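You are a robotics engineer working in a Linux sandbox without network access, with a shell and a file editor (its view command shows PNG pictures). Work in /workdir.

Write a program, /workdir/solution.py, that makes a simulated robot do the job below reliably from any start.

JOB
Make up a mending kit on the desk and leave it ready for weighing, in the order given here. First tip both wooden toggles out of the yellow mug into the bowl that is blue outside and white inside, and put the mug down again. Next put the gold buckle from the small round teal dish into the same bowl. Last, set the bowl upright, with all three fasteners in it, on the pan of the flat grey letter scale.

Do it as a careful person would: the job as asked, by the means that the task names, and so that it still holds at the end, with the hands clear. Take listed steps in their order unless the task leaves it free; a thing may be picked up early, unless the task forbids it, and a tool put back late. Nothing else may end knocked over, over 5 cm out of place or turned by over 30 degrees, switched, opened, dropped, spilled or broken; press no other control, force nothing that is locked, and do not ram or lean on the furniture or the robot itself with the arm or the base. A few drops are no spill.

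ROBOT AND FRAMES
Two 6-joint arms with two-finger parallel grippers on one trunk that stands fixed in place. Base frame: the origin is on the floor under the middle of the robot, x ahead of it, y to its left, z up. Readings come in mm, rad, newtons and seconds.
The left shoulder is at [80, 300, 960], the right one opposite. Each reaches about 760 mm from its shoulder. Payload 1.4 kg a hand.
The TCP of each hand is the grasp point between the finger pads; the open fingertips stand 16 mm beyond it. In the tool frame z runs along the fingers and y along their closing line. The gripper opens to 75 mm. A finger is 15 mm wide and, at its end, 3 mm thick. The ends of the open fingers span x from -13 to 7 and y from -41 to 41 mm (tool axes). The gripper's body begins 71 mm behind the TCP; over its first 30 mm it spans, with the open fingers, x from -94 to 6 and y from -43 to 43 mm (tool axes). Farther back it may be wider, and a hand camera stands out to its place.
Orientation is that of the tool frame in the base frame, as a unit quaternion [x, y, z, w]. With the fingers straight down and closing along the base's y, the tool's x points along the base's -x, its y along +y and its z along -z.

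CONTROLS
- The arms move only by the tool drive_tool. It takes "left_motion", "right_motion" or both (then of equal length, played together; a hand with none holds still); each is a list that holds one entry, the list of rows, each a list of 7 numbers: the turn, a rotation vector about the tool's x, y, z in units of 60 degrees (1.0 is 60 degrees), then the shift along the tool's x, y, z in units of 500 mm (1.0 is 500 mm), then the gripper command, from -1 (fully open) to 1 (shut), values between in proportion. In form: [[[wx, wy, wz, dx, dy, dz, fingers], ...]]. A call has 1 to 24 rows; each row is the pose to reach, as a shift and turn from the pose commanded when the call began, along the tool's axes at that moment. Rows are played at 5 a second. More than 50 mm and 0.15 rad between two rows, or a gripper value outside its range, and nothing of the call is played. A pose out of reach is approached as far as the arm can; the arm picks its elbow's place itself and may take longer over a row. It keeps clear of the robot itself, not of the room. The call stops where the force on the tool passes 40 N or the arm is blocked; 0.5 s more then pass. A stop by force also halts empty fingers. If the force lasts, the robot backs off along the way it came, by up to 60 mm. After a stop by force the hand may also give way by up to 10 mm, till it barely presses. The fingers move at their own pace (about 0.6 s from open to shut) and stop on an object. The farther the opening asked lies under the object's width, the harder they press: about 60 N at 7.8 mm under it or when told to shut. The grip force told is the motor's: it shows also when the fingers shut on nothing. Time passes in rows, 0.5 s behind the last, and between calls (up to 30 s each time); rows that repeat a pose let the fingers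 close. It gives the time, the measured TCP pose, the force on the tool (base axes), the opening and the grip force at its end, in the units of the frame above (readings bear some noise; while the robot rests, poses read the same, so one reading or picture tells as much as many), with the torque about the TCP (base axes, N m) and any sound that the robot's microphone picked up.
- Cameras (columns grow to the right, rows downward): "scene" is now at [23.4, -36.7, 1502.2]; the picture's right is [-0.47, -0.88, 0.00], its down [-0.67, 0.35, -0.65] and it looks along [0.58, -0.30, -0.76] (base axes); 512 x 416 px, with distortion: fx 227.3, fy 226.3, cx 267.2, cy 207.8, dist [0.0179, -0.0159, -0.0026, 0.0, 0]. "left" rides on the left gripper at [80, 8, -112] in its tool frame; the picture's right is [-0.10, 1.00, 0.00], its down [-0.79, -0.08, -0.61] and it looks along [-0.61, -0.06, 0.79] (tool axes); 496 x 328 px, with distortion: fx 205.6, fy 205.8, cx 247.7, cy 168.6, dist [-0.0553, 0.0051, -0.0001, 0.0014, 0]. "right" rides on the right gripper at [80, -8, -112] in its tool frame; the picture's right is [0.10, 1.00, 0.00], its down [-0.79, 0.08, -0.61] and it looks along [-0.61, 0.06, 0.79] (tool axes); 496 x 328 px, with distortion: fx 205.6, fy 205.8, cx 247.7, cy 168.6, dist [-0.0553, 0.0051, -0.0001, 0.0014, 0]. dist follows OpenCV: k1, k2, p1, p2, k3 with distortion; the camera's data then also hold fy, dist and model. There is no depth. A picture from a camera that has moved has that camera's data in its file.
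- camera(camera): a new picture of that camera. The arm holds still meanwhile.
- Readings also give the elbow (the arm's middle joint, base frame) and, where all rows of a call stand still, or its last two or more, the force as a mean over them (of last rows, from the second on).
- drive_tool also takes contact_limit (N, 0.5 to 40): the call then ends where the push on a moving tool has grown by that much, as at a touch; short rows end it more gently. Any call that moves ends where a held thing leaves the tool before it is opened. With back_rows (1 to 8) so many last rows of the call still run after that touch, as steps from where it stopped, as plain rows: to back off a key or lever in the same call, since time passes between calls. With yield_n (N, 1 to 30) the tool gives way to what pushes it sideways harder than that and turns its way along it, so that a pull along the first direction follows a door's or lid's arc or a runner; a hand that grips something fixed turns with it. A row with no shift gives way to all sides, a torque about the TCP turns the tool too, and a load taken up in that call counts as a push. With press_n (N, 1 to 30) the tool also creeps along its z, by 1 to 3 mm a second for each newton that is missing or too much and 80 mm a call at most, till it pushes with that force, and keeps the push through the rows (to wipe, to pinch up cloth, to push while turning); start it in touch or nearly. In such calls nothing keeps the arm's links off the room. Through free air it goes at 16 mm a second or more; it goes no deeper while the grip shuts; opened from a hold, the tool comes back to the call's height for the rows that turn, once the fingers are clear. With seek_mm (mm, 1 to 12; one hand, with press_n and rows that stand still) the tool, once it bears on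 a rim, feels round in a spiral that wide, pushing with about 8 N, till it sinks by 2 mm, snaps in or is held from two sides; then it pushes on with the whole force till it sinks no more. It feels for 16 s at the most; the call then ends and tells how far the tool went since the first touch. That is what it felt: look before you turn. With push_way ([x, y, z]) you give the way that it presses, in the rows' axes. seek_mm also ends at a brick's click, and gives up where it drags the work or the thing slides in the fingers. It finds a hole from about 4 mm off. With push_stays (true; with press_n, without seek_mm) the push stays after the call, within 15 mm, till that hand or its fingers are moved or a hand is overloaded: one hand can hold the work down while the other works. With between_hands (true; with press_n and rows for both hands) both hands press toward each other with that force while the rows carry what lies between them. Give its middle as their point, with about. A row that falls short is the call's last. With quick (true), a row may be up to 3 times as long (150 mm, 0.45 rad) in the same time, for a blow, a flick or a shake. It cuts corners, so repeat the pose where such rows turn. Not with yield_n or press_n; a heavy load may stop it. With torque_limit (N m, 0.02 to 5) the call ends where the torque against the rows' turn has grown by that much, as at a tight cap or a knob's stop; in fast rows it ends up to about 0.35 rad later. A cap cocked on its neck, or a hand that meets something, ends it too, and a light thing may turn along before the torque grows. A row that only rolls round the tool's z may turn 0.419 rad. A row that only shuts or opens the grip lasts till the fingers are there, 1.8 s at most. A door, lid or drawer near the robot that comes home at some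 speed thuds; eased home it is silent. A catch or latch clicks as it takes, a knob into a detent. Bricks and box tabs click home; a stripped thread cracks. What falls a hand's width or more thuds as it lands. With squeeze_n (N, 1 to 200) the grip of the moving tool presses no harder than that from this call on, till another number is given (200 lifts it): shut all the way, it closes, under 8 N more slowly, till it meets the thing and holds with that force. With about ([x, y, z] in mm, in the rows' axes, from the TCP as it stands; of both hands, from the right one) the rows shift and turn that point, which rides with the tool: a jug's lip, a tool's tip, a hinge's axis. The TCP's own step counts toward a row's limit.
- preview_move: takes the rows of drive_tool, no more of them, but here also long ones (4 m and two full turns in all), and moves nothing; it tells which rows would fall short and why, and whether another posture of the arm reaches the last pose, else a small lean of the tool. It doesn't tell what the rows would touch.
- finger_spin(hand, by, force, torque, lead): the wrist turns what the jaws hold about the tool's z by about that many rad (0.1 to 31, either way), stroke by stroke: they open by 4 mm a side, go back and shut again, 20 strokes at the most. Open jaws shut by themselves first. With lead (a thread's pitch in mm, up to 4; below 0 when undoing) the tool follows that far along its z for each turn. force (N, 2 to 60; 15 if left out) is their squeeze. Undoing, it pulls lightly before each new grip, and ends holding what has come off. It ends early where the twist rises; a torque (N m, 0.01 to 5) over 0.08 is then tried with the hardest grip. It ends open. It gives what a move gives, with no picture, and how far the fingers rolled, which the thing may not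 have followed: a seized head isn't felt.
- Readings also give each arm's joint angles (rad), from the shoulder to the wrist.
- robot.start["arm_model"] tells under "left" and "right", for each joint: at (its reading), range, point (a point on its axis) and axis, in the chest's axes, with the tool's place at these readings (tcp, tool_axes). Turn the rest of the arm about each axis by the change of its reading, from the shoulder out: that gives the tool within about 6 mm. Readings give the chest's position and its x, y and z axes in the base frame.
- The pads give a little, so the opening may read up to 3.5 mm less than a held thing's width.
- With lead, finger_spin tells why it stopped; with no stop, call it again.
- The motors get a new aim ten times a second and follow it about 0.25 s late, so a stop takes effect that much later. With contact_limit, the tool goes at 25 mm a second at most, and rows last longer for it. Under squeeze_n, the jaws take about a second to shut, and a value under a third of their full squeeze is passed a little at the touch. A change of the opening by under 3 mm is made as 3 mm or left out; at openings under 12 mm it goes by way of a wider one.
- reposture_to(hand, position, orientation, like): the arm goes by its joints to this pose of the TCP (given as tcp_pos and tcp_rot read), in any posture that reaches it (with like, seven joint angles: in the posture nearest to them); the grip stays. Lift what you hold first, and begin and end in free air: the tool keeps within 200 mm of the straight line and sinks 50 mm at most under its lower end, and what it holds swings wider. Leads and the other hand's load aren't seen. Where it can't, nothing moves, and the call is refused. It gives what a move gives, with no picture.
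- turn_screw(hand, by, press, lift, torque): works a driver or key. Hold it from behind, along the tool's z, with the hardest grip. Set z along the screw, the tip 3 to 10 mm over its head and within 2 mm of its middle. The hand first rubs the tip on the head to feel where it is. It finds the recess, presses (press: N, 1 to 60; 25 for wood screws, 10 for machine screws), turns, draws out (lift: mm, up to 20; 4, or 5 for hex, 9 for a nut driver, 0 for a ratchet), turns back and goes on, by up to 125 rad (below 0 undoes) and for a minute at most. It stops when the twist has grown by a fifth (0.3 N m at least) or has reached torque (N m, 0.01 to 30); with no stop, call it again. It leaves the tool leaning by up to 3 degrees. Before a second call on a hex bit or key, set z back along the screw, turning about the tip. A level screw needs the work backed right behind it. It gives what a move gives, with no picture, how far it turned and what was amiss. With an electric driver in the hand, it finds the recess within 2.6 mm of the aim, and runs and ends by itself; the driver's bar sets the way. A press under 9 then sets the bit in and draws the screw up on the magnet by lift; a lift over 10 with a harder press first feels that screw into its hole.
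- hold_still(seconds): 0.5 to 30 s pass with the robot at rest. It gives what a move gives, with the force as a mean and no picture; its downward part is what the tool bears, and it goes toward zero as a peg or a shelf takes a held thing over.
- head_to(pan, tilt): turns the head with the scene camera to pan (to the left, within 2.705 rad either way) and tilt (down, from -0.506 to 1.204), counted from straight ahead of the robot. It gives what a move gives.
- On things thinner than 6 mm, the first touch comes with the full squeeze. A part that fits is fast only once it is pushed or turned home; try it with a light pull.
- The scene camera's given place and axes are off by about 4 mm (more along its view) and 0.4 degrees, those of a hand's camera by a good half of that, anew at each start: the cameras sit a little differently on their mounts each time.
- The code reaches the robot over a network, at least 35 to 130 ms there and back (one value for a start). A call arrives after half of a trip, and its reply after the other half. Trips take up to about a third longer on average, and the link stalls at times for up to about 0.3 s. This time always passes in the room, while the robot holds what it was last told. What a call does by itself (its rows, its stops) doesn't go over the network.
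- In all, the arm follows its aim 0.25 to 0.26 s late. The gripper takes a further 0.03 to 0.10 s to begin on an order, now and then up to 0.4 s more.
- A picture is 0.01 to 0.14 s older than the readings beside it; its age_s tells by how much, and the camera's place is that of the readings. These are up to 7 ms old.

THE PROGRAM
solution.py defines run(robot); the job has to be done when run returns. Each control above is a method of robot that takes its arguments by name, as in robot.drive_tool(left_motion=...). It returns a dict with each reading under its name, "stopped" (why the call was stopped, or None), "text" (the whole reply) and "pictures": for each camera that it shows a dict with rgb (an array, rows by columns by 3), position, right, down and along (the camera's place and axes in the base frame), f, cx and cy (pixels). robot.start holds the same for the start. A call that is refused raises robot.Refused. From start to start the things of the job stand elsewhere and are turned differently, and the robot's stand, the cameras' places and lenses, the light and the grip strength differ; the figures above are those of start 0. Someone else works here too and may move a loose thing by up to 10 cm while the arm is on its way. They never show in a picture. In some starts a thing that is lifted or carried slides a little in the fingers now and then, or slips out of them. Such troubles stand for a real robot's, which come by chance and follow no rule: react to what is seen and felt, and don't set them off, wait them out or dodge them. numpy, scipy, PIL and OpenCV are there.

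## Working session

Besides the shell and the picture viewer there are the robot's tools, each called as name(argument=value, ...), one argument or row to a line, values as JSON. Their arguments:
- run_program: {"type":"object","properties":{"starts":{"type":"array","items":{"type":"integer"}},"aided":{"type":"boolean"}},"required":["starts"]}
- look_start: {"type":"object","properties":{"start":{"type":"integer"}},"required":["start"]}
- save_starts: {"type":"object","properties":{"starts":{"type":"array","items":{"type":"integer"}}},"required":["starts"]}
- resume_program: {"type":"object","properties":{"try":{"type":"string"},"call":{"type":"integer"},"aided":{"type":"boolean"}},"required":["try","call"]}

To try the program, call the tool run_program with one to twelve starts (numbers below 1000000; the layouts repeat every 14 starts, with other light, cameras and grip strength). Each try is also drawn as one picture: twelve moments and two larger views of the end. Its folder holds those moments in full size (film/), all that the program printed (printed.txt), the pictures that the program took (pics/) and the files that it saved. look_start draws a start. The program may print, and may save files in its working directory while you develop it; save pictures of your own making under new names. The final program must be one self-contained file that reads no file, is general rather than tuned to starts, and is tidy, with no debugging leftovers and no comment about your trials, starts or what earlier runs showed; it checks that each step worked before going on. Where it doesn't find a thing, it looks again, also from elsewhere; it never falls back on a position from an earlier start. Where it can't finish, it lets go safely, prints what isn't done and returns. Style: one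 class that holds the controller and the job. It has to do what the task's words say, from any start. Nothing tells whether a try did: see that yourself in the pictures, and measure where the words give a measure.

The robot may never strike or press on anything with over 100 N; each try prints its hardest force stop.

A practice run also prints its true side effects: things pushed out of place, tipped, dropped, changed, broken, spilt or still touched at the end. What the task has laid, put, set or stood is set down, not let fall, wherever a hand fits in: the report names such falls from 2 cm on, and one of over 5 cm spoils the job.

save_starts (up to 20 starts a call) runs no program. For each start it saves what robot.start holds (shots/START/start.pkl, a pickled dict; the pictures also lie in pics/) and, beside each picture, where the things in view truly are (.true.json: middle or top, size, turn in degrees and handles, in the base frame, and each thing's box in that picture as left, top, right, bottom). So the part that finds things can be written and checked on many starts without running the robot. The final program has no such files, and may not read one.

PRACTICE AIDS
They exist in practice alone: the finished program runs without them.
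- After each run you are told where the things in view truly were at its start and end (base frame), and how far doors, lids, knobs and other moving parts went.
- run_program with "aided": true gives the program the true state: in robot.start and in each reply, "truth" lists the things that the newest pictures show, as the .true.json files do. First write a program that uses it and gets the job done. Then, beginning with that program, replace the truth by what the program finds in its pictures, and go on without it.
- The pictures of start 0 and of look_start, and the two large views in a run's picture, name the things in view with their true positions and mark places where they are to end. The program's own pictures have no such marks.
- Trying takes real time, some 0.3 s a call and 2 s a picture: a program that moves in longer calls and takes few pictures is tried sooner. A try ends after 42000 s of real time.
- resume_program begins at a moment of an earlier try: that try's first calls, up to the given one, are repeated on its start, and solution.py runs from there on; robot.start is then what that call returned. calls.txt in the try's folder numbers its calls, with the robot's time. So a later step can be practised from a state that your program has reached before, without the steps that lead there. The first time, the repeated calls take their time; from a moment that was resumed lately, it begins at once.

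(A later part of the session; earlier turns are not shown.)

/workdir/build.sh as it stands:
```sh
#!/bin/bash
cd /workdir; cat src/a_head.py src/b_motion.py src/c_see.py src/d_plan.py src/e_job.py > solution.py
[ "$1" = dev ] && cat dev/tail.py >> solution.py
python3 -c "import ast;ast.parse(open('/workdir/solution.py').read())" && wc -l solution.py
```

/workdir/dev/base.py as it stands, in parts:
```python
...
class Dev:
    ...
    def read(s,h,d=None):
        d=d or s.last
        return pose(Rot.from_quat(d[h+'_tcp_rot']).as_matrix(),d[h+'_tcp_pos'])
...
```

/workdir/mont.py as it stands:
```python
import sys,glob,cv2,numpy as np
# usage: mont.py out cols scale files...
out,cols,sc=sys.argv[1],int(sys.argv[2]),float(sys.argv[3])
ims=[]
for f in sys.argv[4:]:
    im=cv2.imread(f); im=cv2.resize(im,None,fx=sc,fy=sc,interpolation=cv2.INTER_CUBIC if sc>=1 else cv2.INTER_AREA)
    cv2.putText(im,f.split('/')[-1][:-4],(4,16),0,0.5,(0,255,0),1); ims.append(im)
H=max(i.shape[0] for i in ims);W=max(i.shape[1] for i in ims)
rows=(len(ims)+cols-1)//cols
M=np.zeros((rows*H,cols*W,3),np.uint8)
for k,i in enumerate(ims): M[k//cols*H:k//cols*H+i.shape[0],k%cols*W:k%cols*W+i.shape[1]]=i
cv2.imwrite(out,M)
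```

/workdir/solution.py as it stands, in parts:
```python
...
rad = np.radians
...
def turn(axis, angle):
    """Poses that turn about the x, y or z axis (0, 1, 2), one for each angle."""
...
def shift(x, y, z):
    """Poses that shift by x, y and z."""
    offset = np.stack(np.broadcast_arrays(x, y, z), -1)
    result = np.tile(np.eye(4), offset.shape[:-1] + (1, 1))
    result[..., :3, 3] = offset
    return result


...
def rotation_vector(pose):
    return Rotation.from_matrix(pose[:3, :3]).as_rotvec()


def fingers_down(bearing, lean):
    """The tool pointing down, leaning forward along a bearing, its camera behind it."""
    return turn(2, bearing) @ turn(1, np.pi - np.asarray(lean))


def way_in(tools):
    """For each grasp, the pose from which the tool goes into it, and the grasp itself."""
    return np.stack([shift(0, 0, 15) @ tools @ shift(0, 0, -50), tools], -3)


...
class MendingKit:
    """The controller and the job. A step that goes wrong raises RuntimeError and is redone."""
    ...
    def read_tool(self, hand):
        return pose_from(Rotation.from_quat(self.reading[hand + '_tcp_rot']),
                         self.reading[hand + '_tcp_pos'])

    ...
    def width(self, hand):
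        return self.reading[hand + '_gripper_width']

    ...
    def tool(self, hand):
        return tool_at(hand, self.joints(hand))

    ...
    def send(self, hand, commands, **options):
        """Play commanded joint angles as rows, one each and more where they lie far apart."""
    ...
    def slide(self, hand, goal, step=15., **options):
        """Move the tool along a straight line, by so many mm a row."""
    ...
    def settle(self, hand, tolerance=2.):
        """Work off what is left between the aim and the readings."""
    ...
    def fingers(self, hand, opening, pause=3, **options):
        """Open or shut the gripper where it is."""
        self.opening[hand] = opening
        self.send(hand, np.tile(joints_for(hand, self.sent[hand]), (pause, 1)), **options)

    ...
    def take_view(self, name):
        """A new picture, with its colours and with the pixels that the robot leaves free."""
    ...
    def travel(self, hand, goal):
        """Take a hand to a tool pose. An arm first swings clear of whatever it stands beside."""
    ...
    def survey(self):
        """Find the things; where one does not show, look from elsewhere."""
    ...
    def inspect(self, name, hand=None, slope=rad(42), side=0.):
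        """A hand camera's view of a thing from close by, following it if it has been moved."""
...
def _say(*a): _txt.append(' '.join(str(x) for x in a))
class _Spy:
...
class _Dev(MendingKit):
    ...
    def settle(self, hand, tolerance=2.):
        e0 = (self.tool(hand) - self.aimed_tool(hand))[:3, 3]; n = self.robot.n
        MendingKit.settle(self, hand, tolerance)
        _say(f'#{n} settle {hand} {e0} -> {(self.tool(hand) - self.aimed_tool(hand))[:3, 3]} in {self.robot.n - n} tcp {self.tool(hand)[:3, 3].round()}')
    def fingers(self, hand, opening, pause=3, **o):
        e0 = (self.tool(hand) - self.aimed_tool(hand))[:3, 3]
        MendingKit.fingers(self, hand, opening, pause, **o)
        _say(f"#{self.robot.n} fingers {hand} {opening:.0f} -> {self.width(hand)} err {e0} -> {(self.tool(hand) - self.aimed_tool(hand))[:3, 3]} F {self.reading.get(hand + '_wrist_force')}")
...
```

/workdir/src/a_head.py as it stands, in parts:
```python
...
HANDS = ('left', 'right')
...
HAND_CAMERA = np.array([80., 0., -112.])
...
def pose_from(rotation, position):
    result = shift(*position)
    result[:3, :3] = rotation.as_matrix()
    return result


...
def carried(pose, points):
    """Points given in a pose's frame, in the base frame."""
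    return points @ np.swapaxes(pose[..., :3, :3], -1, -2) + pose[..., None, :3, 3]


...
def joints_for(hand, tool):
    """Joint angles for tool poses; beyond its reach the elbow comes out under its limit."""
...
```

View /workdir/runs/007_start8/film.png

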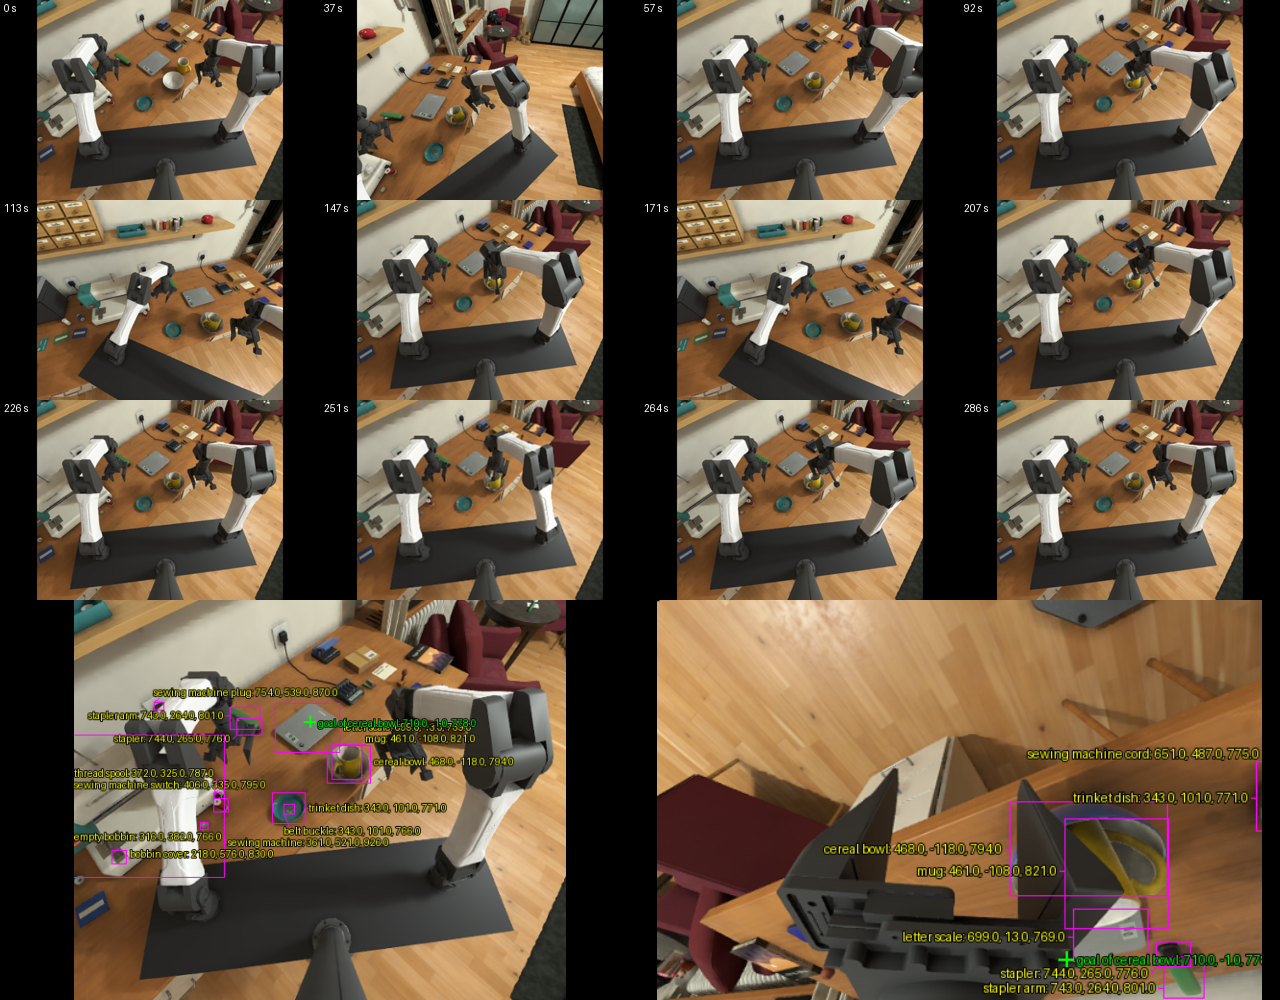

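```bash
cd /workdir && cat > t_log.py <<'E'
import sys,pickle,glob,numpy as np
run,a,b=sys.argv[1],int(sys.argv[2]),int(sys.argv[3])
L=pickle.load(open(glob.glob(f'/workdir/runs/{run}*/log.pkl')[0],'rb'))
for i,(n,kw,r) in enumerate(L,1):
    if a<=i<=b:
        if n!='drive_tool':print(i,n,kw);continue
        h='left' if 'left_motion' in kw else 'right'
        print(i,h,len(kw[h+'_motion'][0]),'t',r['clock'],r[h+'_tcp_pos'],'w',r[h+'_gripper_width'],'g',r[h+'_grasp_force'],'F',r[h+'_wrist_force'],'T',r[h+'_wrist_torque'],r['stopped'] or '',[k+':'+str(r[k])[:90] for k in r if not k.startswith(('left_','right_','chest','head','clock','text','stopped','truth','taken'))] or '')
E
python3 t_log.py 007_start8 9 15; echo; python3 t_log.py 006_start8 14 27; echo;  python3 t_log.py 007_start3 9 28; echo; python3 t_log.py 007_start3 130 146; ls runs/007_start8 runs/007_start8/film; cat runs/007_start8/calls.txt | sed -n 10,17p | cut -c1-200
```

```text
9 right 2 t 11.5 [538.0, -267.9, 858.4] w 46.1 g 0.1 F [3.7, -0.6, -1.2] T [-0.04, 0.04, -0.01]  ["right joints allow a turn about the tool's z of:[2.618, -1.396]"]
10 right 9 t 13.9 [567.5, -239.2, 816.4] w 46.1 g 0.1 F [-4.5, -0.7, 1.5] T [0.02, 0.07, 0.06]  ["right joints allow a turn about the tool's z of:[2.618, -1.571]"]
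11 right 2 t 14.9 [569.3, -239.3, 815.4] w 46.1 g 0.1 F [-2.7, -0.6, 1.9] T [0.06, 0.09, 0.06]  ["right joints allow a turn about the tool's z of:[2.618, -1.571]"]
12 right 3 t 16.3 [569.6, -239.1, 815.8] w 14.8 g 57.0 F [-2.8, -1.8, 1.4] T [-0.03, -0.08, 0.01]  ["right joints allow a turn about the tool's z of:[2.618, -1.571]"]
13 right 6 t 18.1 [567.8, -236.8, 837.6] w 13.9 g 56.9 F [-0.9, 0.0, -7.6] T [-0.02, -0.01, 0.05]  ["right joints allow a turn about the tool's z of:[2.618, -1.571]"]
14 right 15 t 22.0 [510.9, -99.6, 961.9] w 0.0 g 44.0 F [0.6, -0.5, 0.1] T [-0.02, 0.04, 0.0] stopped in row 15 (right hand): the held thing left the tool; the commanded pose is now the measured one ["right joints allow a turn about the tool's z of:[1.396, -2.793]"]
15 right 3 t 23.2 [510.9, -99.7, 962.0] w 0.0 g 44.1 F [0.9, -0.2, 0.2] T [0.0, 0.02, 0.02]  ["right joints allow a turn about the tool's z of:[1.396, -2.793]"]

14 right 2 t 18.0 [568.4, -239.6, 813.8] w 46.1 g 0.1 F [-0.5, -0.7, 1.5] T [-0.04, -0.06, 0.04]  ["right joints allow a turn about the tool's z of:[2.618, -1.571]"]
15 right 3 t 19.6 [567.2, -239.9, 813.1] w 13.1 g 57.2 F [-0.6, 0.0, 0.9] T [0.03, -0.04, -0.01]  ["right joints allow a turn about the tool's z of:[2.618, -1.571]"]
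16 right 6 t 21.4 [564.3, -238.8, 831.7] w 13.1 g 57.4 F [-0.7, -1.1, -5.6] T [-0.09, 0.03, 0.0]  ["right joints allow a turn about the tool's z of:[2.618, -1.571]"]
17 right 2 t 22.4 [566.4, -239.7, 837.6] w 13.1 g 57.4 F [-0.1, -0.1, -5.2] T [-0.08, 0.09, 0.02]  ["right joints allow a turn about the tool's z of:[2.618, -1.571]"]
18 right 19 t 26.8 [529.6, -204.6, 943.3] w 13.1 g 57.1 F [3.4, 0.2, -1.4] T [0.02, 0.09, -0.01]  ["right joints allow a turn about the tool's z of:[4.014, -0.175]"]
19 right 2 t 27.8 [526.1, -206.4, 937.1] w 13.1 g 57.2 F [2.9, 0.0, -0.8] T [0.03, 0.07, -0.01]  ["right joints allow a turn about the tool's z of:[4.014, -0.175]"]
20 camera {'camera': 'scene'}
21 right 2 t 29.0 [526.1, -206.0, 937.1] w 13.1 g 57.3 F [2.4, 0.8, -1.9] T [0.0, 0.08, 0.05]  ["right joints allow a turn about the tool's z of:[4.014, -0.175]"]
22 right 12 t 32.0 [487.5, -150.7, 931.3] w 13.1 g 57.1 F [-1.4, -2.2, -1.4] T [0.12, 0.22, 0.07]  ["right joints allow a turn about the tool's z of:[3.84, -0.349]"]
23 right 12 t 35.0 [455.3, -111.4, 908.6] w 13.1 g 56.9 F [-2.2, -5.9, -1.8] T [0.19, 0.14, 0.05]  ["right joints allow a turn about the tool's z of:[4.014, -0.349]"]
24 right 20 t 39.6 [523.3, -207.5, 936.6] w 13.1 g 56.7 F [-5.7, -1.3, -4.3] T [-0.05, 0.01, -0.09]  ["right joints allow a turn about the tool's z of:[4.014, -0.175]"]
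25 right 19 t 44.0 [568.5, -241.2, 842.1] w 13.1 g 56.6 F [-0.8, -0.8, -1.3] T [-0.17, 0.18, -0.02]  ["right joints allow a turn about the tool's z of:[2.618, -1.571]"]
26 right 5 t 45.7 [570.1, -241.2, 818.5] w 13.1 g 57.3 F [0.2, 0.1, -0.4] T [-0.14, 0.2, -0.03]  ["right joints allow a turn about the tool's z of:[2.618, -1.571]"]
27 right 3 t 46.9 [565.3, -242.1, 810.9] w 13.1 g 57.5 F [-0.3, -0.2, 3.7] T [-0.15, 0.16, 0.0]  ["right joints allow a turn about the tool's z of:[2.618, -1.571]"]

9 right 9 t 13.2 [503.6, -211.2, 824.9] w 46.0 g 0.0 F [-4.6, -0.2, 1.8] T [0.04, 0.07, -0.04]  ["right joints allow a turn about the tool's z of:[1.92, -2.094]"]
10 right 3 t 14.6 [505.0, -211.5, 826.2] w 17.0 g 57.1 F [-3.1, 0.2, 1.8] T [0.03, -0.09, 0.02]  ["right joints allow a turn about the tool's z of:[1.92, -2.094]"]
11 right 6 t 16.4 [502.6, -211.6, 847.6] w 16.8 g 56.4 F [0.7, -0.7, -7.6] T [0.03, 0.05, 0.01]  ["right joints allow a turn about the tool's z of:[1.92, -2.094]"]
12 right 12 t 19.4 [567.1, -158.0, 904.8] w 16.8 g 56.9 F [-10.2, -5.6, -5.1] T [-0.01, 0.01, 0.05]  ["right joints allow a turn about the tool's z of:[2.967, -1.047]"]
13 right 12 t 22.4 [557.5, -105.5, 948.9] w 16.8 g 57.3 F [1.4, 0.1, -1.3] T [-0.04, 0.05, -0.01]  ["right joints allow a turn about the tool's z of:[0.175, -0.349]"]
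14 right 2 t 23.4 [554.4, -108.2, 939.9] w 16.8 g 56.8 F [-2.7, -1.1, -3.0] T [-0.02, 0.0, -0.03]  ["right joints allow a turn about the tool's z of:[0.349, -0.349]"]
15 right 2 t 24.4 [555.8, -106.9, 939.6] w 16.8 g 57.0 F [7.5, 3.2, -1.1] T [-0.06, 0.04, 0.0]  ["right joints allow a turn about the tool's z of:[0.349, -0.349]"]
16 right 2 t 25.3 [555.8, -107.6, 939.6] w 16.8 g 57.4 F [3.6, 2.0, -1.8] T [0.0, -0.02, 0.03]  ["right joints allow a turn about the tool's z of:[0.349, -0.349]"]
17 right 2 t 26.3 [555.9, -108.1, 950.0] w 16.8 g 56.7 F [-0.9, -1.3, -3.3] T [-0.01, 0.04, 0.06]  ["right joints allow a turn about the tool's z of:[0.175, -0.349]"]
18 camera {'camera': 'scene'}
19 right 2 t 27.6 [555.7, -108.6, 948.1] w 16.8 g 57.1 F [6.0, 2.7, -1.5] T [0.0, 0.09, 0.0]  ["right joints allow a turn about the tool's z of:[0.175, -0.349]"]
20 right 12 t 30.6 [512.8, -54.9, 942.7] w 16.8 g 56.9 F [-5.7, -8.1, -3.3] T [0.17, 0.22, 0.05]  ["right joints allow a turn about the tool's z of:[3.665, -0.524]"]
21 right 12 t 33.5 [485.0, -14.6, 924.3] w 16.8 g 57.1 F [-1.6, -5.7, -1.8] T [0.16, 0.22, 0.01]  ["right joints allow a turn about the tool's z of:[1.047, -0.873]"]
22 right 20 t 38.1 [554.2, -108.2, 947.4] w 16.8 g 57.4 F [-9.4, -3.7, -6.5] T [-0.05, -0.06, -0.07]  ["right joints allow a turn about the tool's z of:[0.349, -0.349]"]
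23 right 12 t 41.1 [565.0, -163.6, 895.9] w 16.8 g 57.3 F [-0.5, -0.6, -4.1] T [0.03, 0.08, 0.15]  ["right joints allow a turn about the tool's z of:[2.793, -1.222]"]
24 right 12 t 44.1 [506.6, -211.6, 849.3] w 16.8 g 56.9 F [3.8, 1.5, -5.0] T [-0.02, 0.23, 0.07]  ["right joints allow a turn about the tool's z of:[1.92, -2.094]"]
25 right 5 t 45.7 [506.2, -212.4, 829.0] w 16.8 g 57.3 F [-0.8, 1.5, 0.4] T [0.0, 0.21, -0.01]  ["right joints allow a turn about the tool's z of:[1.92, -2.094]"]
26 right 2 t 46.7 [504.0, -212.9, 826.8] w 16.8 g 57.2 F [-0.9, 0.0, -1.3] T [0.0, 0.14, 0.02]  ["right joints allow a turn about the tool's z of:[1.92, -2.094]"]
27 right 3 t 47.8 [503.4, -213.7, 825.1] w 16.8 g 56.6 F [-2.0, 0.1, 6.3] T [-0.11, 0.21, -0.01]  ["right joints allow a turn about the tool's z of:[1.92, -2.094]"]
28 right 3 t 50.0 [503.4, -212.5, 826.0] w 29.0 g 0.1 F [0.2, 0.8, 0.2] T [-0.04, 0.0, -0.01]  ["right joints allow a turn about the tool's z of:[1.92, -2.269]"]

130 right 9 t 226.5 [524.3, -81.8, 815.6] w 46.0 g 0.0 F [-4.2, -1.8, 0.8] T [-0.04, 0.03, 0.05]  ["right joints allow a turn about the tool's z of:[1.745, -2.443]"]
131 right 2 t 227.5 [526.3, -81.5, 816.7] w 46.0 g 0.2 F [-0.2, -1.4, 1.8] T [-0.02, 0.03, 0.07]  ["right joints allow a turn about the tool's z of:[1.745, -2.443]"]
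132 right 2 t 228.4 [526.2, -82.3, 816.1] w 46.0 g 0.1 F [-0.4, -0.9, 1.6] T [-0.01, -0.01, 0.05]  ["right joints allow a turn about the tool's z of:[1.745, -2.443]"]
133 right 2 t 229.4 [525.0, -83.1, 814.9] w 46.0 g 0.0 F [1.3, 0.6, 1.4] T [-0.01, -0.02, -0.01]  ["right joints allow a turn about the tool's z of:[1.745, -2.443]"]
134 right 3 t 230.8 [523.0, -85.7, 811.9] w 10.3 g 57.0 F [-1.6, -0.4, 0.7] T [-0.05, -0.15, -0.01]  ["right joints allow a turn about the tool's z of:[1.745, -2.443]"]
135 right 6 t 232.6 [517.0, -87.5, 829.0] w 10.3 g 57.2 F [-0.1, 0.7, -6.9] T [-0.23, -0.09, -0.06]  ["right joints allow a turn about the tool's z of:[1.571, -2.443]"]
136 right 2 t 233.6 [522.0, -84.5, 839.2] w 10.3 g 57.2 F [0.5, -0.3, -6.6] T [-0.22, -0.1, -0.02]  ["right joints allow a turn about the tool's z of:[1.571, -2.443]"]
137 right 17 t 237.6 [718.8, -187.2, 853.8] w 10.3 g 57.1 F [-10.2, -2.4, -2.5] T [-0.2, 0.07, 0.04]  ["right joints allow a turn about the tool's z of:[1.222, -0.349]"]
138 right 2 t 238.6 [719.5, -185.5, 854.0] w 10.3 g 57.0 F [-10.2, -2.2, -3.9] T [-0.19, 0.09, 0.03]  ["right joints allow a turn about the tool's z of:[1.222, -0.349]"]
139 camera {'camera': 'right'}
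140 camera {'camera': 'scene'}
141 right 2 t 240.1 [721.1, -186.6, 854.5] w 10.3 g 57.2 F [-11.2, -1.8, -3.8] T [-0.2, 0.04, 0.02]  ["right joints allow a turn about the tool's z of:[1.222, -0.349]"]
142 right 5 t 241.7 [721.6, -186.6, 835.8] w 10.3 g 56.8 F [1.0, 0.5, -2.4] T [-0.25, 0.21, 0.02]  ["right joints allow a turn about the tool's z of:[1.222, -0.349]"]
143 right 3 t 242.9 [721.6, -187.1, 829.4] w 10.3 g 56.8 F [5.6, 1.2, 1.7] T [-0.05, 0.16, 0.04]  ["right joints allow a turn about the tool's z of:[1.222, -0.524]"]
144 right 3 t 245.1 [722.6, -185.1, 830.8] w 22.3 g 0.0 F [-1.1, -0.4, 0.0] T [0.0, -0.03, 0.01]  ["right joints allow a turn about the tool's z of:[1.222, -0.524]"]
145 right 2 t 246.3 [720.9, -185.8, 829.5] w 46.2 g 0.1 F [-6.2, -0.6, 1.1] T [0.06, -0.07, 0.01]  ["right joints allow a turn about the tool's z of:[1.222, -0.524]"]
146 right 8 t 248.5 [686.6, -176.7, 876.2] w 46.2 g 0.1 F [8.1, 1.2, 0.8] T [0.01, 0.04, 0.04]  ["right joints allow a turn about the tool's z of:[1.222, -2.793]"]
runs/007_start8:
calls.txt
film
film.png
log.pkl
log.txt
pics
printed.txt
solution.py
views.pkl

runs/007_start8/film:
00_0s.png
01_37s.png
02_57s.png
03_92s.png
04_113s.png
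05_147s.png
06_171s.png
07_207s.png
08_226s.png
09_251s.png
10_264s.png
11_286s.png
10 13.9 s drive_tool
11 14.9 s drive_tool
12 16.3 s drive_tool
13 18.1 s drive_tool
14 22.0 s drive_tool
15 23.2 s drive_tool
16 24.8 s drive_tool
17 27.1 s drive_tool
```

```bash
cd /workdir && python3 t_log.py 007_start4 1 5 | cut -c1-330; cat > dev/x1.py <<'E'

def run(robot):
    k = _Dev(_Spy(robot))
    try:
        if robot.start['left_tcp_pos'][0] < 260:
            for z in (780, 830, 880, 950):
                for yaw, lean in ((0, 0), (60, 0), (90, 0), (0, 15), (0, 30), (0,-15)):
                    o = ''
                    for r in (170, 190, 210, 230, 250, 270, 290):
                        T = [shift(400, 300, 900) @ fingers_down(0, 0), shift(60 + r, 300, z) @ fingers_down(rad(yaw), rad(lean))]
                        rows = [[*map(float, rotation_vector(s) / rad(60)), *map(float, s[:3, 3] / 500), -1.] for s in np.linalg.solve(k.sent['left'], np.array(T))]
                        t = robot.preview_move(left_motion=[rows])['text']
                        import re
                        m = re.search(r'row 2: (.*?); short by ([\d.]+)', t)
                        o += f" {r}:" + (('B' if 'body' in m.group(1) else 'S' if 'itself' in m.group(1) else m.group(1)[:25]) + m.group(2) if m else 'ok')
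                    _say(z, yaw, lean, o)
            _say(t)
            return
        k.survey(); h = 'right'
        k.inspect('mug', h); k.inspect('mug', h, side=0.6); k.inspect('mug', h, side=-0.3)
        for lean in (55, 45):
            for z in (50, 57, 64, 71):
                k.inspect('mug', h)
                k.opening[h] = 46
                o = ''
                g = lambda r: k.things['mug'] @ shift(r, 0, z) @ fingers_down(np.pi, rad(lean))
                k.travel(h, way_in(g(70))[0])
                for r in (70, 66, 62, 58, 54):
                    k.slide(h, g(r), step=8); MendingKit.settle(k, h, 1.5)
                    MendingKit.fingers(k, h, 0); p = np.linalg.solve(k.things['mug'], k.tool(h))[:3, 3]
                    o += f" r{p[0]:.0f} z{p[2]:.0f} w{k.width(h)};"
                    if r == 62 and z == 57: k.take_view(h)
                    MendingKit.fingers(k, h, 30)
                _say('MAP', lean, z, o)
                k.slide(h, way_in(g(58))[0])
    except Exception: print(_tb.format_exc()[-900:])
    finally:
        open('log.txt', 'w').write('\n'.join(_txt) + '\n')
E
./build.sh dev; cat dev/x1.py >> solution.py
```

```text
1 camera {'camera': 'scene'}
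2 left 4 t 2.2 [247.7, 313.0, 878.8] w 75.1 g 0.0 F [0.7, 0.5, -1.6] T [0.01, -0.06, -0.02]  ["left hand out of reach, approached as far as the arm can:row 1 (row 1: the arm would meet the robot's body; short by 11.0 mm and 0.0 rad)", "left joints allow a turn about the tool's z of:[1.222, 0.0]"]
3 left 3 t 3.6 [247.5, 313.1, 878.3] w 46.1 g 0.0 F [-1.6, -1.2, -1.9] T [0.01, 0.01, -0.01]  ["left joints allow a turn about the tool's z of:[1.222, 0.0]"]
4 left 8 t 4.4 [247.5, 313.1, 878.3] w 46.1 g 0.1 F [-1.4, -0.1, -2.3] T [0.0, -0.01, -0.03]  ["left hand out of reach, approached as far as the arm can:row 1 (row 1: the arm would meet the robot's body; short by 12.0 mm and 0.0 rad)", "left joints allow a turn about the tool's z of:[1.222, 0.0]"]
5 left 3 t 5.6 [247.5, 313.1, 878.3] w 46.1 g 0.1 F [-0.4, -0.1, -1.7] T [0.01, -0.04, -0.02]  ["left joints allow a turn about the tool's z of:[1.222, 0.0]"]
1250 solution.py
```

run_program(
  starts=[4,3],
  aided=true,
)

```text
start 4: the program ran to its end; ended at 10 s after 168 calls; force stops 0; side effects: none; picture: runs/008_start4/film.png
truly, at the start (base frame, mm): mug middle [669.0, 262.0, 807.0], turned -89.0 degrees; cereal bowl middle [490.0, 250.0, 794.0], turned 135.0 degrees; belt buckle middle [268.0, 271.0, 766.0], turned -89.0 degrees; letter scale pan top [581.0, 488.0, 778.0], turned -89.0 degrees; trinket dish middle [268.0, 271.0, 771.0], turned -89.0 degrees; stitch selector middle [97.0, 483.0, 965.0], turned to 0.0 degrees (shut 0.0, open 70.0); handwheel middle [164.0, 559.0, 975.0], turned to -0.0 degrees (shut 0.0, open 360.0); letter scale tare button middle [479.0, 431.0, 779.0], slid to -0.0 (shut 0.0, open 2.0); winder spindle middle [92.0, 557.0, 1033.0], turned to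 0.0 degrees (shut 0.0, open 360.0); sewing machine middle [-43.0, 554.0, 926.0], turned 1.0 degrees; letter scale middle [564.0, 488.0, 769.0], turned -89.0 degrees; stapler middle [399.0, 684.0, 776.0], turned -79.0 degrees; stapler arm middle [399.0, 683.0, 801.0], turned to -0.0 degrees (shut 0.0, open 9.0)
truly, at the end (base frame, mm): mug middle [669.0, 262.0, 807.0], turned -89.0 degrees; cereal bowl middle [490.0, 250.0, 794.0], turned 135.0 degrees; belt buckle middle [268.0, 271.0, 766.0], turned -89.0 degrees; letter scale pan top [581.0, 488.0, 778.0], turned -89.0 degrees; trinket dish middle [268.0, 271.0, 771.0], turned -89.0 degrees; stitch selector middle [97.0, 483.0, 965.0], turned to 0.0 degrees (shut 0.0, open 70.0); handwheel middle [164.0, 559.0, 975.0], turned to -0.0 degrees (shut 0.0, open 360.0); letter scale tare button middle [479.0, 431.0, 779.0], slid to -0.0 (shut 0.0, open 2.0); winder spindle middle [92.0, 557.0, 1033.0], turned to 0.0 degrees (shut 0.0, open 360.0); sewing machine middle [-43.0, 554.0, 926.0], turned 1.0 degrees; letter scale middle [564.0, 488.0, 769.0], turned -89.0 degrees; stapler middle [399.0, 684.0, 776.0], turned -79.0 degrees; stapler arm middle [399.0, 683.0, 801.0], turned to -0.0 degrees (shut 0.0, open 9.0)
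truly, parts that move: stitch selector turns from 0 (shut) to 70 (open) degrees: 0 at the start, 0 to 0 on the way, 0 at the end; handwheel turns from 0 (shut) to 360 (open) degrees: -0 at the start, -0 to -0 on the way, -0 at the end; letter scale tare button slides from 0 (shut) to 2 (open) mm: -0 at the start, -0 to -0 on the way, -0 at the end; winder spindle turns from 0 (shut) to 360 (open) degrees: 0 at the start, 0 to 0 on the way, 0 at the end; stapler arm turns from 0 (shut) to 9 (open) degrees: -0 at the start, -0 to -0 on the way, -0 at the end

start 3: the program ran to its end; ended at 282 s after 195 calls; force stops 0; side effects: none; picture: runs/008_start3/film.png
truly, at the start (base frame, mm): mug middle [542.0, -210.0, 807.0], turned -177.0 degrees; cereal bowl middle [505.0, -16.0, 794.0], turned 137.0 degrees; belt buckle middle [536.0, 190.0, 766.0], turned -177.0 degrees; letter scale pan top [765.0, -115.0, 778.0], turned -177.0 degrees; trinket dish middle [536.0, 190.0, 771.0], turned -177.0 degrees; thread spool middle [697.0, 350.0, 787.0], turned -134.0 degrees; sewing machine switch middle [730.0, 337.0, 795.0], turned to -0.0 degrees (shut 0.0, open 20.0); sewing speed dial middle [741.0, 369.0, 875.0], turned to 0.0 degrees (shut 0.0, open 70.0); stitch selector middle [741.0, 369.0, 965.0], turned to 0.0 degrees (shut 0.0, open 70.0); ink pad middle [582.0, -589.0, 766.0], turned -87.0 degrees; rubber stamp middle [662.0, -584.0, 794.0], turned -87.0 degrees; flat battery middle [754.0, -453.0, 766.0], turned -173.0 degrees; battery charger middle [784.0, -357.0, 776.0], turned -87.0 degrees; flat battery middle [756.0, -481.0, 766.0], turned 178.0 degrees; charger contact 1 middle [811.0, -322.0, 790.0], slid to -0.0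 (shut 0.0, open 4.0); charger contact 2 middle [813.0, -344.0, 790.0], slid to -0.0 (shut 0.0, open 4.0)
truly, at the end (base frame, mm): mug middle [571.0, -213.0, 807.0], turned -176.0 degrees; cereal bowl middle [505.0, -16.0, 794.0], turned 137.0 degrees; belt buckle middle [536.0, 190.0, 766.0], turned -177.0 degrees; letter scale pan top [765.0, -115.0, 778.0], turned -177.0 degrees; trinket dish middle [536.0, 190.0, 771.0], turned -177.0 degrees; letter scale tare button middle [704.0, -15.0, 779.0], slid to -0.0 (shut 0.0, open 2.0); letter scale middle [764.0, -97.0, 769.0], turned -177.0 degrees; thread spool middle [697.0, 350.0, 787.0], turned -134.0 degrees; battery charger middle [784.0, -357.0, 776.0], turned -87.0 degrees; sewing machine switch middle [730.0, 337.0, 795.0], turned to -0.0 degrees (shut 0.0, open 20.0); charger contact 1 middle [811.0, -322.0, 790.0], slid to -0.0 (shut 0.0, open 4.0); sewing speed dial middle [741.0, 369.0, 875.0], turned to 0.0 degrees (shut 0.0, open 70.0); charger contact 2 middle [813.0, -344.0, 790.0], slid to -0.0 (shut 0.0, open 4.0); stitch selector middle [741.0, 369.0, 965.0], turned to 0.0 degrees (shut 0.0, open 70.0); charger contact 3 middle [814.0, -366.0, 790.0], slid to -0.0 (shut 0.0, open 4.0); flat battery middle [754.0, -453.0, 766.0], turned -173.0 degrees
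truly, parts that move: sewing machine switch turns from 0 (shut) to 20 (open) degrees: -0 at the start, -0 to -0 on the way, -0 at the end; sewing speed dial turns from 0 (shut) to 70 (open) degrees: 0 at the start, 0 to 0 on the way, 0 at the end; stitch selector turns from 0 (shut) to 70 (open) degrees: 0 at the start, 0 to 0 on the way, 0 at the end; charger contact 1 slides from 0 (shut) to 4 (open) mm: -0 at the start, -0 to -0 on the way, -0 at the end; charger contact 2 slides from 0 (shut) to 4 (open) mm: -0 at the start, -0 to -0 on the way, -0 at the end; letter scale tare button slides from 0 (shut) to 2 (open) mm: -0 at the start, -0 to -0 on the way, -0 at the end; handwheel turns from 0 (shut) to 360 (open) degrees: -0 at the start, -0 to -0 on the way, -0 at the end; charger contact 3 slides from 0 (shut) to 4 (open) mm: -0 at the start, -0 to -0 on the way, -0 at the end
```

```bash
cd /workdir && cat runs/008_start4/log.txt | cut -c1-200; grep -E "MAP|look" runs/008_start3/log.txt | cut -c1-200; ls runs/008_start3/pics | grep png | head -20
```

```text
780 0 0  170:ok 190:ok 210:ok 230:ok 250:ok 270:ok 290:ok
780 60 0  170:ok 190:ok 210:ok 230:ok 250:ok 270:ok 290:ok
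780 90 0  170:ok 190:ok 210:ok 230:ok 250:ok 270:ok 290:ok
780 0 15  170:ok 190:ok 210:ok 230:ok 250:ok 270:ok 290:ok
780 0 30  170:ok 190:ok 210:ok 230:ok 250:ok 270:ok 290:ok
780 0 -15  170:ok 190:ok 210:ok 230:ok 250:ok 270:ok 290:ok
830 0 0  170:ok 190:ok 210:ok 230:ok 250:ok 270:ok 290:ok
830 60 0  170:ok 190:ok 210:ok 230:ok 250:ok 270:ok 290:ok
830 90 0  170:ok 190:ok 210:ok 230:ok 250:ok 270:ok 290:ok
830 0 15  170:ok 190:ok 210:ok 230:ok 250:ok 270:ok 290:ok
830 0 30  170:ok 190:ok 210:ok 230:ok 250:ok 270:ok 290:ok
830 0 -15  170:ok 190:ok 210:ok 230:ok 250:ok 270:ok 290:ok
880 0 0  170:ok 190:ok 210:ok 230:ok 250:ok 270:ok 290:ok
880 60 0  170:ok 190:ok 210:ok 230:ok 250:ok 270:ok 290:ok
880 90 0  170:ok 190:ok 210:ok 230:ok 250:ok 270:ok 290:ok
880 0 15  170:ok 190:ok 210:ok 230:ok 250:ok 270:ok 290:ok
880 0 30  170:ok 190:ok 210:ok 230:ok 250:ok 270:ok 290:ok
880 0 -15  170:ok 190:ok 210:ok 230:ok 250:ok 270:ok 290:ok
950 0 0  170:ok 190:ok 210:ok 230:ok 250:ok 270:ok 290:ok
950 60 0  170:ok 190:ok 210:ok 230:ok 250:ok 270:ok 290:ok
950 90 0  170:ok 190:ok 210:ok 230:ok 250:ok 270:ok 290:ok
950 0 15  170:ok 190:ok 210:ok 230:ok 250:ok 270:ok 290:ok
950 0 30  170:ok 190:ok 210:ok 230:ok 250:ok 270:ok 290:ok
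950 0 -15  170:ok 190:ok 210:ok 230:ok 250:ok 270:ok 290:ok
left hand would fall short: row 1 (row 1: the arm would meet the robot's body; short by 148.0 mm and 0.733 rad; another posture of the arm reaches the last pose)
#1 look scene: mug[8. 8.]+6deg bowl[5. 6.] dish[2. 9.] scale[11.  6.] (scale 0.91)
#4 look right: mug[3. 5.]+2deg bowl[1. 3.] (match 0.93)
#6 look right: mug[1. 5.]+2deg bowl[1. 4.] dish[-2.  8.] (buckle 0.22) (match 0.91)
#8 look right: mug[0. 5.]+2deg bowl[-1.  5.] (match 0.92)
#10 look right: mug[0. 5.]+2deg bowl[-0.  4.] (match 0.92)
MAP 55 50  r70 z49 w13.8; r66 z51 w12.9; r62 z50 w12.2; r58 z50 w12.2; r54 z50 w12.2;
#34 look right: mug[-3.  7.]+0deg bowl[-1.  6.] dish[-2.  7.] (buckle 0.22) (match 0.92)
MAP 55 57  r69 z56 w13.3; r65 z59 w13.1; r62 z58 w12.9; r59 z56 w12.7; r54 z56 w12.4;
#57 look right: mug[-3.  7.]+0deg bowl[-2.  6.] (match 0.92)
MAP 55 64  r70 z64 w13.8; r67 z64 w13.6; r61 z64 w13.6; r58 z64 w15.4; r55 z63 w17.5;
#77 look right: mug[-3.  8.]-0deg bowl[-2.  6.] (match 0.92)
MAP 55 71  r68 z71 w13.8; r66 z70 w13.8; r63 z70 w13.8; r58 z70 w13.8; r54 z71 w13.8;
#100 look right: mug[-6.  8.]-0deg bowl[-2.  6.] (match 0.91)
MAP 45 50  r70 z50 w13.8; r65 z50 w13.6; r62 z51 w13.1; r58 z49 w12.7; r55 z48 w12.9;
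#124 look right: mug[-6.  8.]-0deg bowl[-3.  6.] (match 0.91)
MAP 45 57  r67 z58 w13.8; r65 z57 w13.6; r61 z57 w13.1; r59 z57 w13.1; r55 z55 w13.1;
#147 look right: mug[-7.  8.]-0deg bowl[-3.  6.] (match 0.90)
MAP 45 64  r69 z64 w13.8; r66 z64 w13.8; r63 z64 w13.8; r58 z65 w13.8; r53 z64 w18.2;
#172 look right: mug[-6.  8.]+0deg bowl[-3.  6.] (match 0.91)
MAP 45 71  r69 z71 w13.8; r67 z70 w13.8; r61 z71 w14.0; r57 z71 w16.6; r53 z72 w20.0;
000_left.png
000_right.png
000_scene.png
001_scene.png
004_right.png
007_right.png
009_right.png
012_right.png
042_right.png
056_right.png
070_right.png
095_right.png
122_right.png
150_right.png
162_right.png
176_right.png
204_right.png
```

```bash
cd /workdir
python3 - <<'E'
import pickle,numpy as np
exec(open('src/a_head.py').read())
np.set_printoptions(precision=1,suppress=True,linewidth=200)
for s in (0,1,4,18,5,2,12):
    d=pickle.load(open(f'shots/{s}/start.pkl','rb'))
    for h in HANDS:
        T=pose_from(Rotation.from_quat(d[h+'_tcp_rot']),d[h+'_tcp_pos'])
        print(s,h,T[:3,3],np.degrees(joints_for(h,T)),'z',T[:3,2],'cam',carried(T,HAND_CAMERA[None])[0])
E
python3 mont.py v/a.png 2 1.6 shots/4/pics/*scene.png shots/4/pics/*left.png
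```

```text
0 left [ 306.6  300.6 1034.3] [  0.3 -21.1 111.1  61.4   0.2   0.2] z [ 0.5 -0.  -0.9] cam [ 182.7  300.8 1094.3]
0 right [ 257.6 -595.4  888.3] [-50.5  25.7  94.   59.2   0.6 -50.4] z [ 0. -0. -1.] cam [ 177.2 -592.8 1000. ]
1 left [386.5 222.6 885.4] [-11.6  26.3  93.8  60.    0.4 -11.6] z [-0. -0. -1.] cam [306.9 223.3 997.7]
1 right [ 397.5 -299.6  884.2] [ 0.3 26.8 93.4 59.7  0.3 -0.2] z [ 0. -0. -1.] cam [ 317.3 -299.6  996. ]
4 left [248.3 313.  879.2] [ -0.5 -51.2 163.3  27.2  -1.1  15.1] z [ 0.7  0.  -0.8] cam [116.6 332.9 913.9]
4 right [ 242.6 -313.5  876.1] [  0.5 -51.7 163.5  28.7   0.9 -16.5] z [ 0.6 -0.  -0.8] cam [ 112.2 -335.5  914.1]
18 left [248.4 313.1 879.1] [ -0.4 -51.2 163.4  27.1  -1.   15.2] z [ 0.7  0.  -0.8] cam [116.7 333.  913.8]
18 right [ 242.5 -313.5  876.2] [  0.6 -51.8 163.5  28.8   1.1 -16.4] z [ 0.6 -0.  -0.8] cam [ 112.  -335.4  914.2]
5 left [298.9 246.4 884.9] [-11.    7.4 118.8  53.6  -0.4 -10.9] z [ 0.  0. -1.] cam [218.5 245.9 996.6]
5 right [ 398.  -299.4  884. ] [ 0.3 26.8 93.4 59.6  0.3 -0.4] z [ 0. -0. -1.] cam [ 317.6 -299.7  995.7]
2 left [308.6 300.1 884.7] [ -0.3   7.8 118.3  53.1  -0.5   0.2] z [ 0.  0. -1.] cam [227.  299.9 995.6]
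2 right [ 398.8 -303.3  884.3] [-0.3 26.8 93.2 59.6  0.5 -0.3] z [ 0. -0. -1.] cam [ 318.1 -302.4  995.8]
12 left [301.9 299.8 888.3] [ -0.4   7.7 117.9  55.3  -0.5   0.2] z [-0.  0. -1.] cam [ 223.7  299.7 1001.6]
12 right [ 397.2 -302.7  884.6] [-0.3 26.7 93.4 59.8  0.3 -0.3] z [ 0. -0. -1.] cam [ 317.  -302.   996.4]
```

View /workdir/v/a.png

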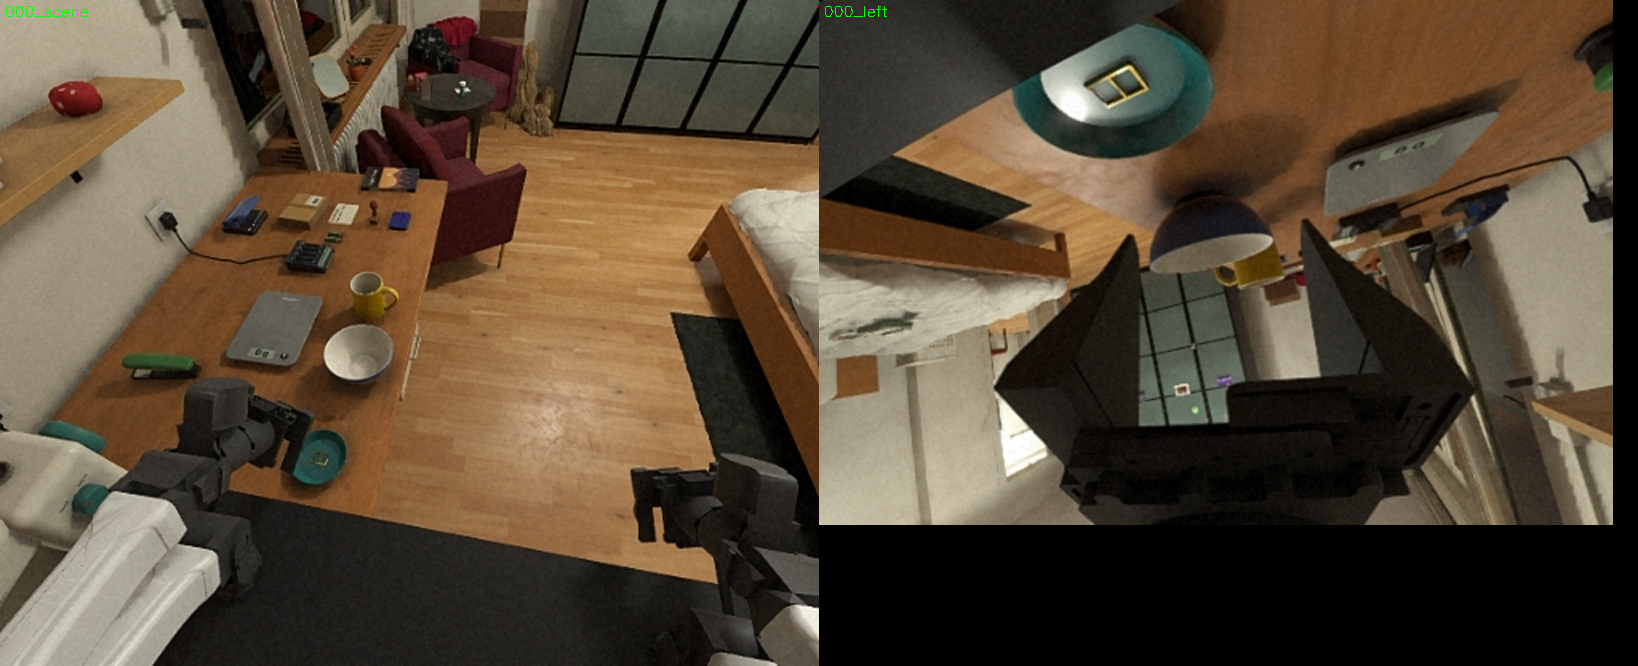

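```bash
cd /workdir && cat > dev/x2.py <<'E'

def run(robot):
    import re
    k = _Dev(_Spy(robot))
    def pv(h, T):
        rows = [[*map(float, rotation_vector(s) / rad(60)), *map(float, s[:3, 3] / 500), -1.] for s in np.linalg.solve(k.sent[h], np.array(T))]
        t = robot.preview_move(**{h + '_motion': [rows]})['text']
        m = re.search(r'row (\d): (.*?); short by ([\d.]+)', t)
        return (m.group(1) + ('B' if 'body' in m.group(2) else 'S' if 'itself' in m.group(2) else m.group(2)[:25]) + m.group(3) if m else 'ok')
    try:
        for h in HANDS:
            S = k.sent[h]; sg = 1 if h == 'left' else -1
            for d in ((1,0,0),(1,0,1),(1,0,-1),(1,1,0),(1,-1,0),(0,1,0),(0,0,1),(0,0,-1)):
                _say(h, d, [pv(h, [shift(*(np.array(d) * (1, sg, 1) * m / np.linalg.norm(d))) @ S]) for m in (5, 15, 30, 45, 100)])
            _say(h, 'roll', [pv(h, [S @ turn(2, sg * a)]) for a in (-.14, .14, .4)], 'pitch', [pv(h, [S @ turn(1, a)]) for a in (-.14, .14)])
        h = 'left'
        try:
            k.send(h, joints_for(h, np.array([shift(d, 0, 0) @ k.sent[h] for d in (45, 90, 130)])))
        except RuntimeError as e: _say(e)
        _say(k.read_tool(h)[:3, 3])
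        for z in (780, 830, 880, 950):
            for yaw, lean in ((0, 0), (60, 0), (90, 0), (0, 15), (0, 30)):
                _say(z, yaw, lean, [f'{r}:' + pv(h, [shift(400, 300, 900) @ fingers_down(0, 0), shift(60 + r, 300, z) @ fingers_down(rad(yaw), rad(lean))]) for r in (150, 180, 210, 240)])
    except Exception: print(_tb.format_exc()[-900:])
    finally:
        open('log.txt', 'w').write('\n'.join(_txt) + '\n')
E
./build.sh dev; cat dev/x2.py >> solution.py
```

```text
1250 solution.py
```

run_program(
  starts=[4],
  aided=true,
)

```text
start 4: the program ran to its end; ended at 11 s after 171 calls; force stops 0; side effects: none; picture: runs/009_start4/film.png
truly, at the start (base frame, mm): mug middle [669.0, 262.0, 807.0], turned -89.0 degrees; cereal bowl middle [490.0, 250.0, 794.0], turned 135.0 degrees; belt buckle middle [268.0, 271.0, 766.0], turned -89.0 degrees; letter scale pan top [581.0, 488.0, 778.0], turned -89.0 degrees; trinket dish middle [268.0, 271.0, 771.0], turned -89.0 degrees; stitch selector middle [97.0, 483.0, 965.0], turned to 0.0 degrees (shut 0.0, open 70.0); handwheel middle [164.0, 559.0, 975.0], turned to -0.0 degrees (shut 0.0, open 360.0); letter scale tare button middle [479.0, 431.0, 779.0], slid to -0.0 (shut 0.0, open 2.0); winder spindle middle [92.0, 557.0, 1033.0], turned to 0.0 degrees (shut 0.0, open 360.0); sewing machine middle [-43.0, 554.0, 926.0], turned 1.0 degrees; letter scale middle [564.0, 488.0, 769.0], turned -89.0 degrees; stapler middle [399.0, 684.0, 776.0], turned -79.0 degrees; stapler arm middle [399.0, 683.0, 801.0], turned to -0.0 degrees (shut 0.0, open 9.0)
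truly, at the end (base frame, mm): mug middle [669.0, 262.0, 807.0], turned -89.0 degrees; cereal bowl middle [490.0, 250.0, 794.0], turned 135.0 degrees; belt buckle middle [268.0, 271.0, 766.0], turned -89.0 degrees; letter scale pan top [581.0, 488.0, 778.0], turned -89.0 degrees; trinket dish middle [268.0, 271.0, 771.0], turned -89.0 degrees; letter scale tare button middle [479.0, 431.0, 779.0], slid to -0.0 (shut 0.0, open 2.0); letter scale middle [564.0, 488.0, 769.0], turned -89.0 degrees; sewing speed dial middle [97.0, 483.0, 875.0], turned to 0.0 degrees (shut 0.0, open 70.0); stapler middle [399.0, 684.0, 776.0], turned -79.0 degrees; stapler arm middle [399.0, 683.0, 801.0], turned to -0.0 degrees (shut 0.0, open 9.0)
truly, parts that move: stitch selector turns from 0 (shut) to 70 (open) degrees: 0 at the start, 0 to 0 on the way, 0 at the end; handwheel turns from 0 (shut) to 360 (open) degrees: -0 at the start, -0 to -0 on the way, -0 at the end; letter scale tare button slides from 0 (shut) to 2 (open) mm: -0 at the start, -0 to -0 on the way, -0 at the end; winder spindle turns from 0 (shut) to 360 (open) degrees: 0 at the start, 0 to 0 on the way, 0 at the end; stapler arm turns from 0 (shut) to 9 (open) degrees: -0 at the start, -0 to -0 on the way, -0 at the end; sewing speed dial turns from 0 (shut) to 70 (open) degrees: 0 at the start, 0 to 0 on the way, 0 at the end
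```

```bash
cd /workdir && cat runs/009_start4/log.txt | cut -c1-200
```

```text
left (1, 0, 0) ['ok', 'ok', 'ok', 'ok', 'ok']
left (1, 0, 1) ['ok', '1B8.0', '1B23.0', '1B38.0', '1B93.0']
left (1, 0, -1) ['ok', 'ok', 'ok', 'ok', '1B39.0']
left (1, 1, 0) ['ok', 'ok', 'ok', 'ok', 'ok']
left (1, -1, 0) ['ok', '1B7.0', '1B22.0', '1B38.0', '1B93.0']
left (0, 1, 0) ['ok', 'ok', 'ok', 'ok', 'ok']
left (0, 0, 1) ['1B3.0', '1B13.0', '1B29.0', '1B44.0', '1B99.0']
left (0, 0, -1) ['ok', '1B6.0', '1B21.0', '1B36.0', '1B91.0']
left roll ['1B0.0', 'ok', 'ok'] pitch ['1B0.0', '1B0.0']
right (1, 0, 0) ['ok', 'ok', 'ok', 'ok', 'ok']
right (1, 0, 1) ['1B5.0', '1B15.0', '1B30.0', '1B45.0', '1B100.0']
right (1, 0, -1) ['ok', 'ok', 'ok', 'ok', '1B37.0']
right (1, 1, 0) ['ok', 'ok', 'ok', 'ok', 'ok']
right (1, -1, 0) ['1B4.0', '1B15.0', '1B30.0', '1B45.0', '1B100.0']
right (0, 1, 0) ['ok', 'ok', 'ok', 'ok', 'ok']
right (0, 0, 1) ['1B5.0', '1B15.0', '1B30.0', '1B46.0', '1B101.0']
right (0, 0, -1) ['ok', '1B9.0', '1B23.0', '1B39.0', '1B93.0']
right roll ['1B0.0', 'ok', 'ok'] pitch ['1B0.0', '1B0.0']
[373.5 313.  874.9]
780 0 0 ['150:ok', '180:ok', '210:ok', '240:ok']
780 60 0 ['150:2B12.0', '180:ok', '210:ok', '240:ok']
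780 90 0 ['150:2B19.0', '180:ok', '210:ok', '240:ok']
780 0 15 ['150:2B27.0', '180:ok', '210:ok', '240:ok']
780 0 30 ['150:2B44.0', '180:2B36.0', '210:2B30.0', '240:2B17.0']
830 0 0 ['150:2B19.0', '180:ok', '210:ok', '240:ok']
830 60 0 ['150:ok', '180:ok', '210:ok', '240:ok']
830 90 0 ['150:2B5.0', '180:ok', '210:ok', '240:ok']
830 0 15 ['150:2B43.0', '180:2B5.0', '210:ok', '240:ok']
830 0 30 ['150:2B49.0', '180:2B12.0', '210:ok', '240:ok']
880 0 0 ['150:2B11.0', '180:ok', '210:ok', '240:ok']
880 60 0 ['150:ok', '180:ok', '210:ok', '240:ok']
880 90 0 ['150:ok', '180:ok', '210:ok', '240:ok']
880 0 15 ['150:2B36.0', '180:2B11.0', '210:ok', '240:ok']
880 0 30 ['150:2B57.0', '180:2B32.0', '210:2B4.0', '240:ok']
950 0 0 ['150:ok', '180:ok', '210:ok', '240:ok']
950 60 0 ['150:ok', '180:ok', '210:ok', '240:ok']
950 90 0 ['150:ok', '180:ok', '210:ok', '240:ok']
950 0 15 ['150:ok', '180:ok', '210:ok', '240:ok']
950 0 30 ['150:2B36.0', '180:2B11.0', '210:ok', '240:ok']
```

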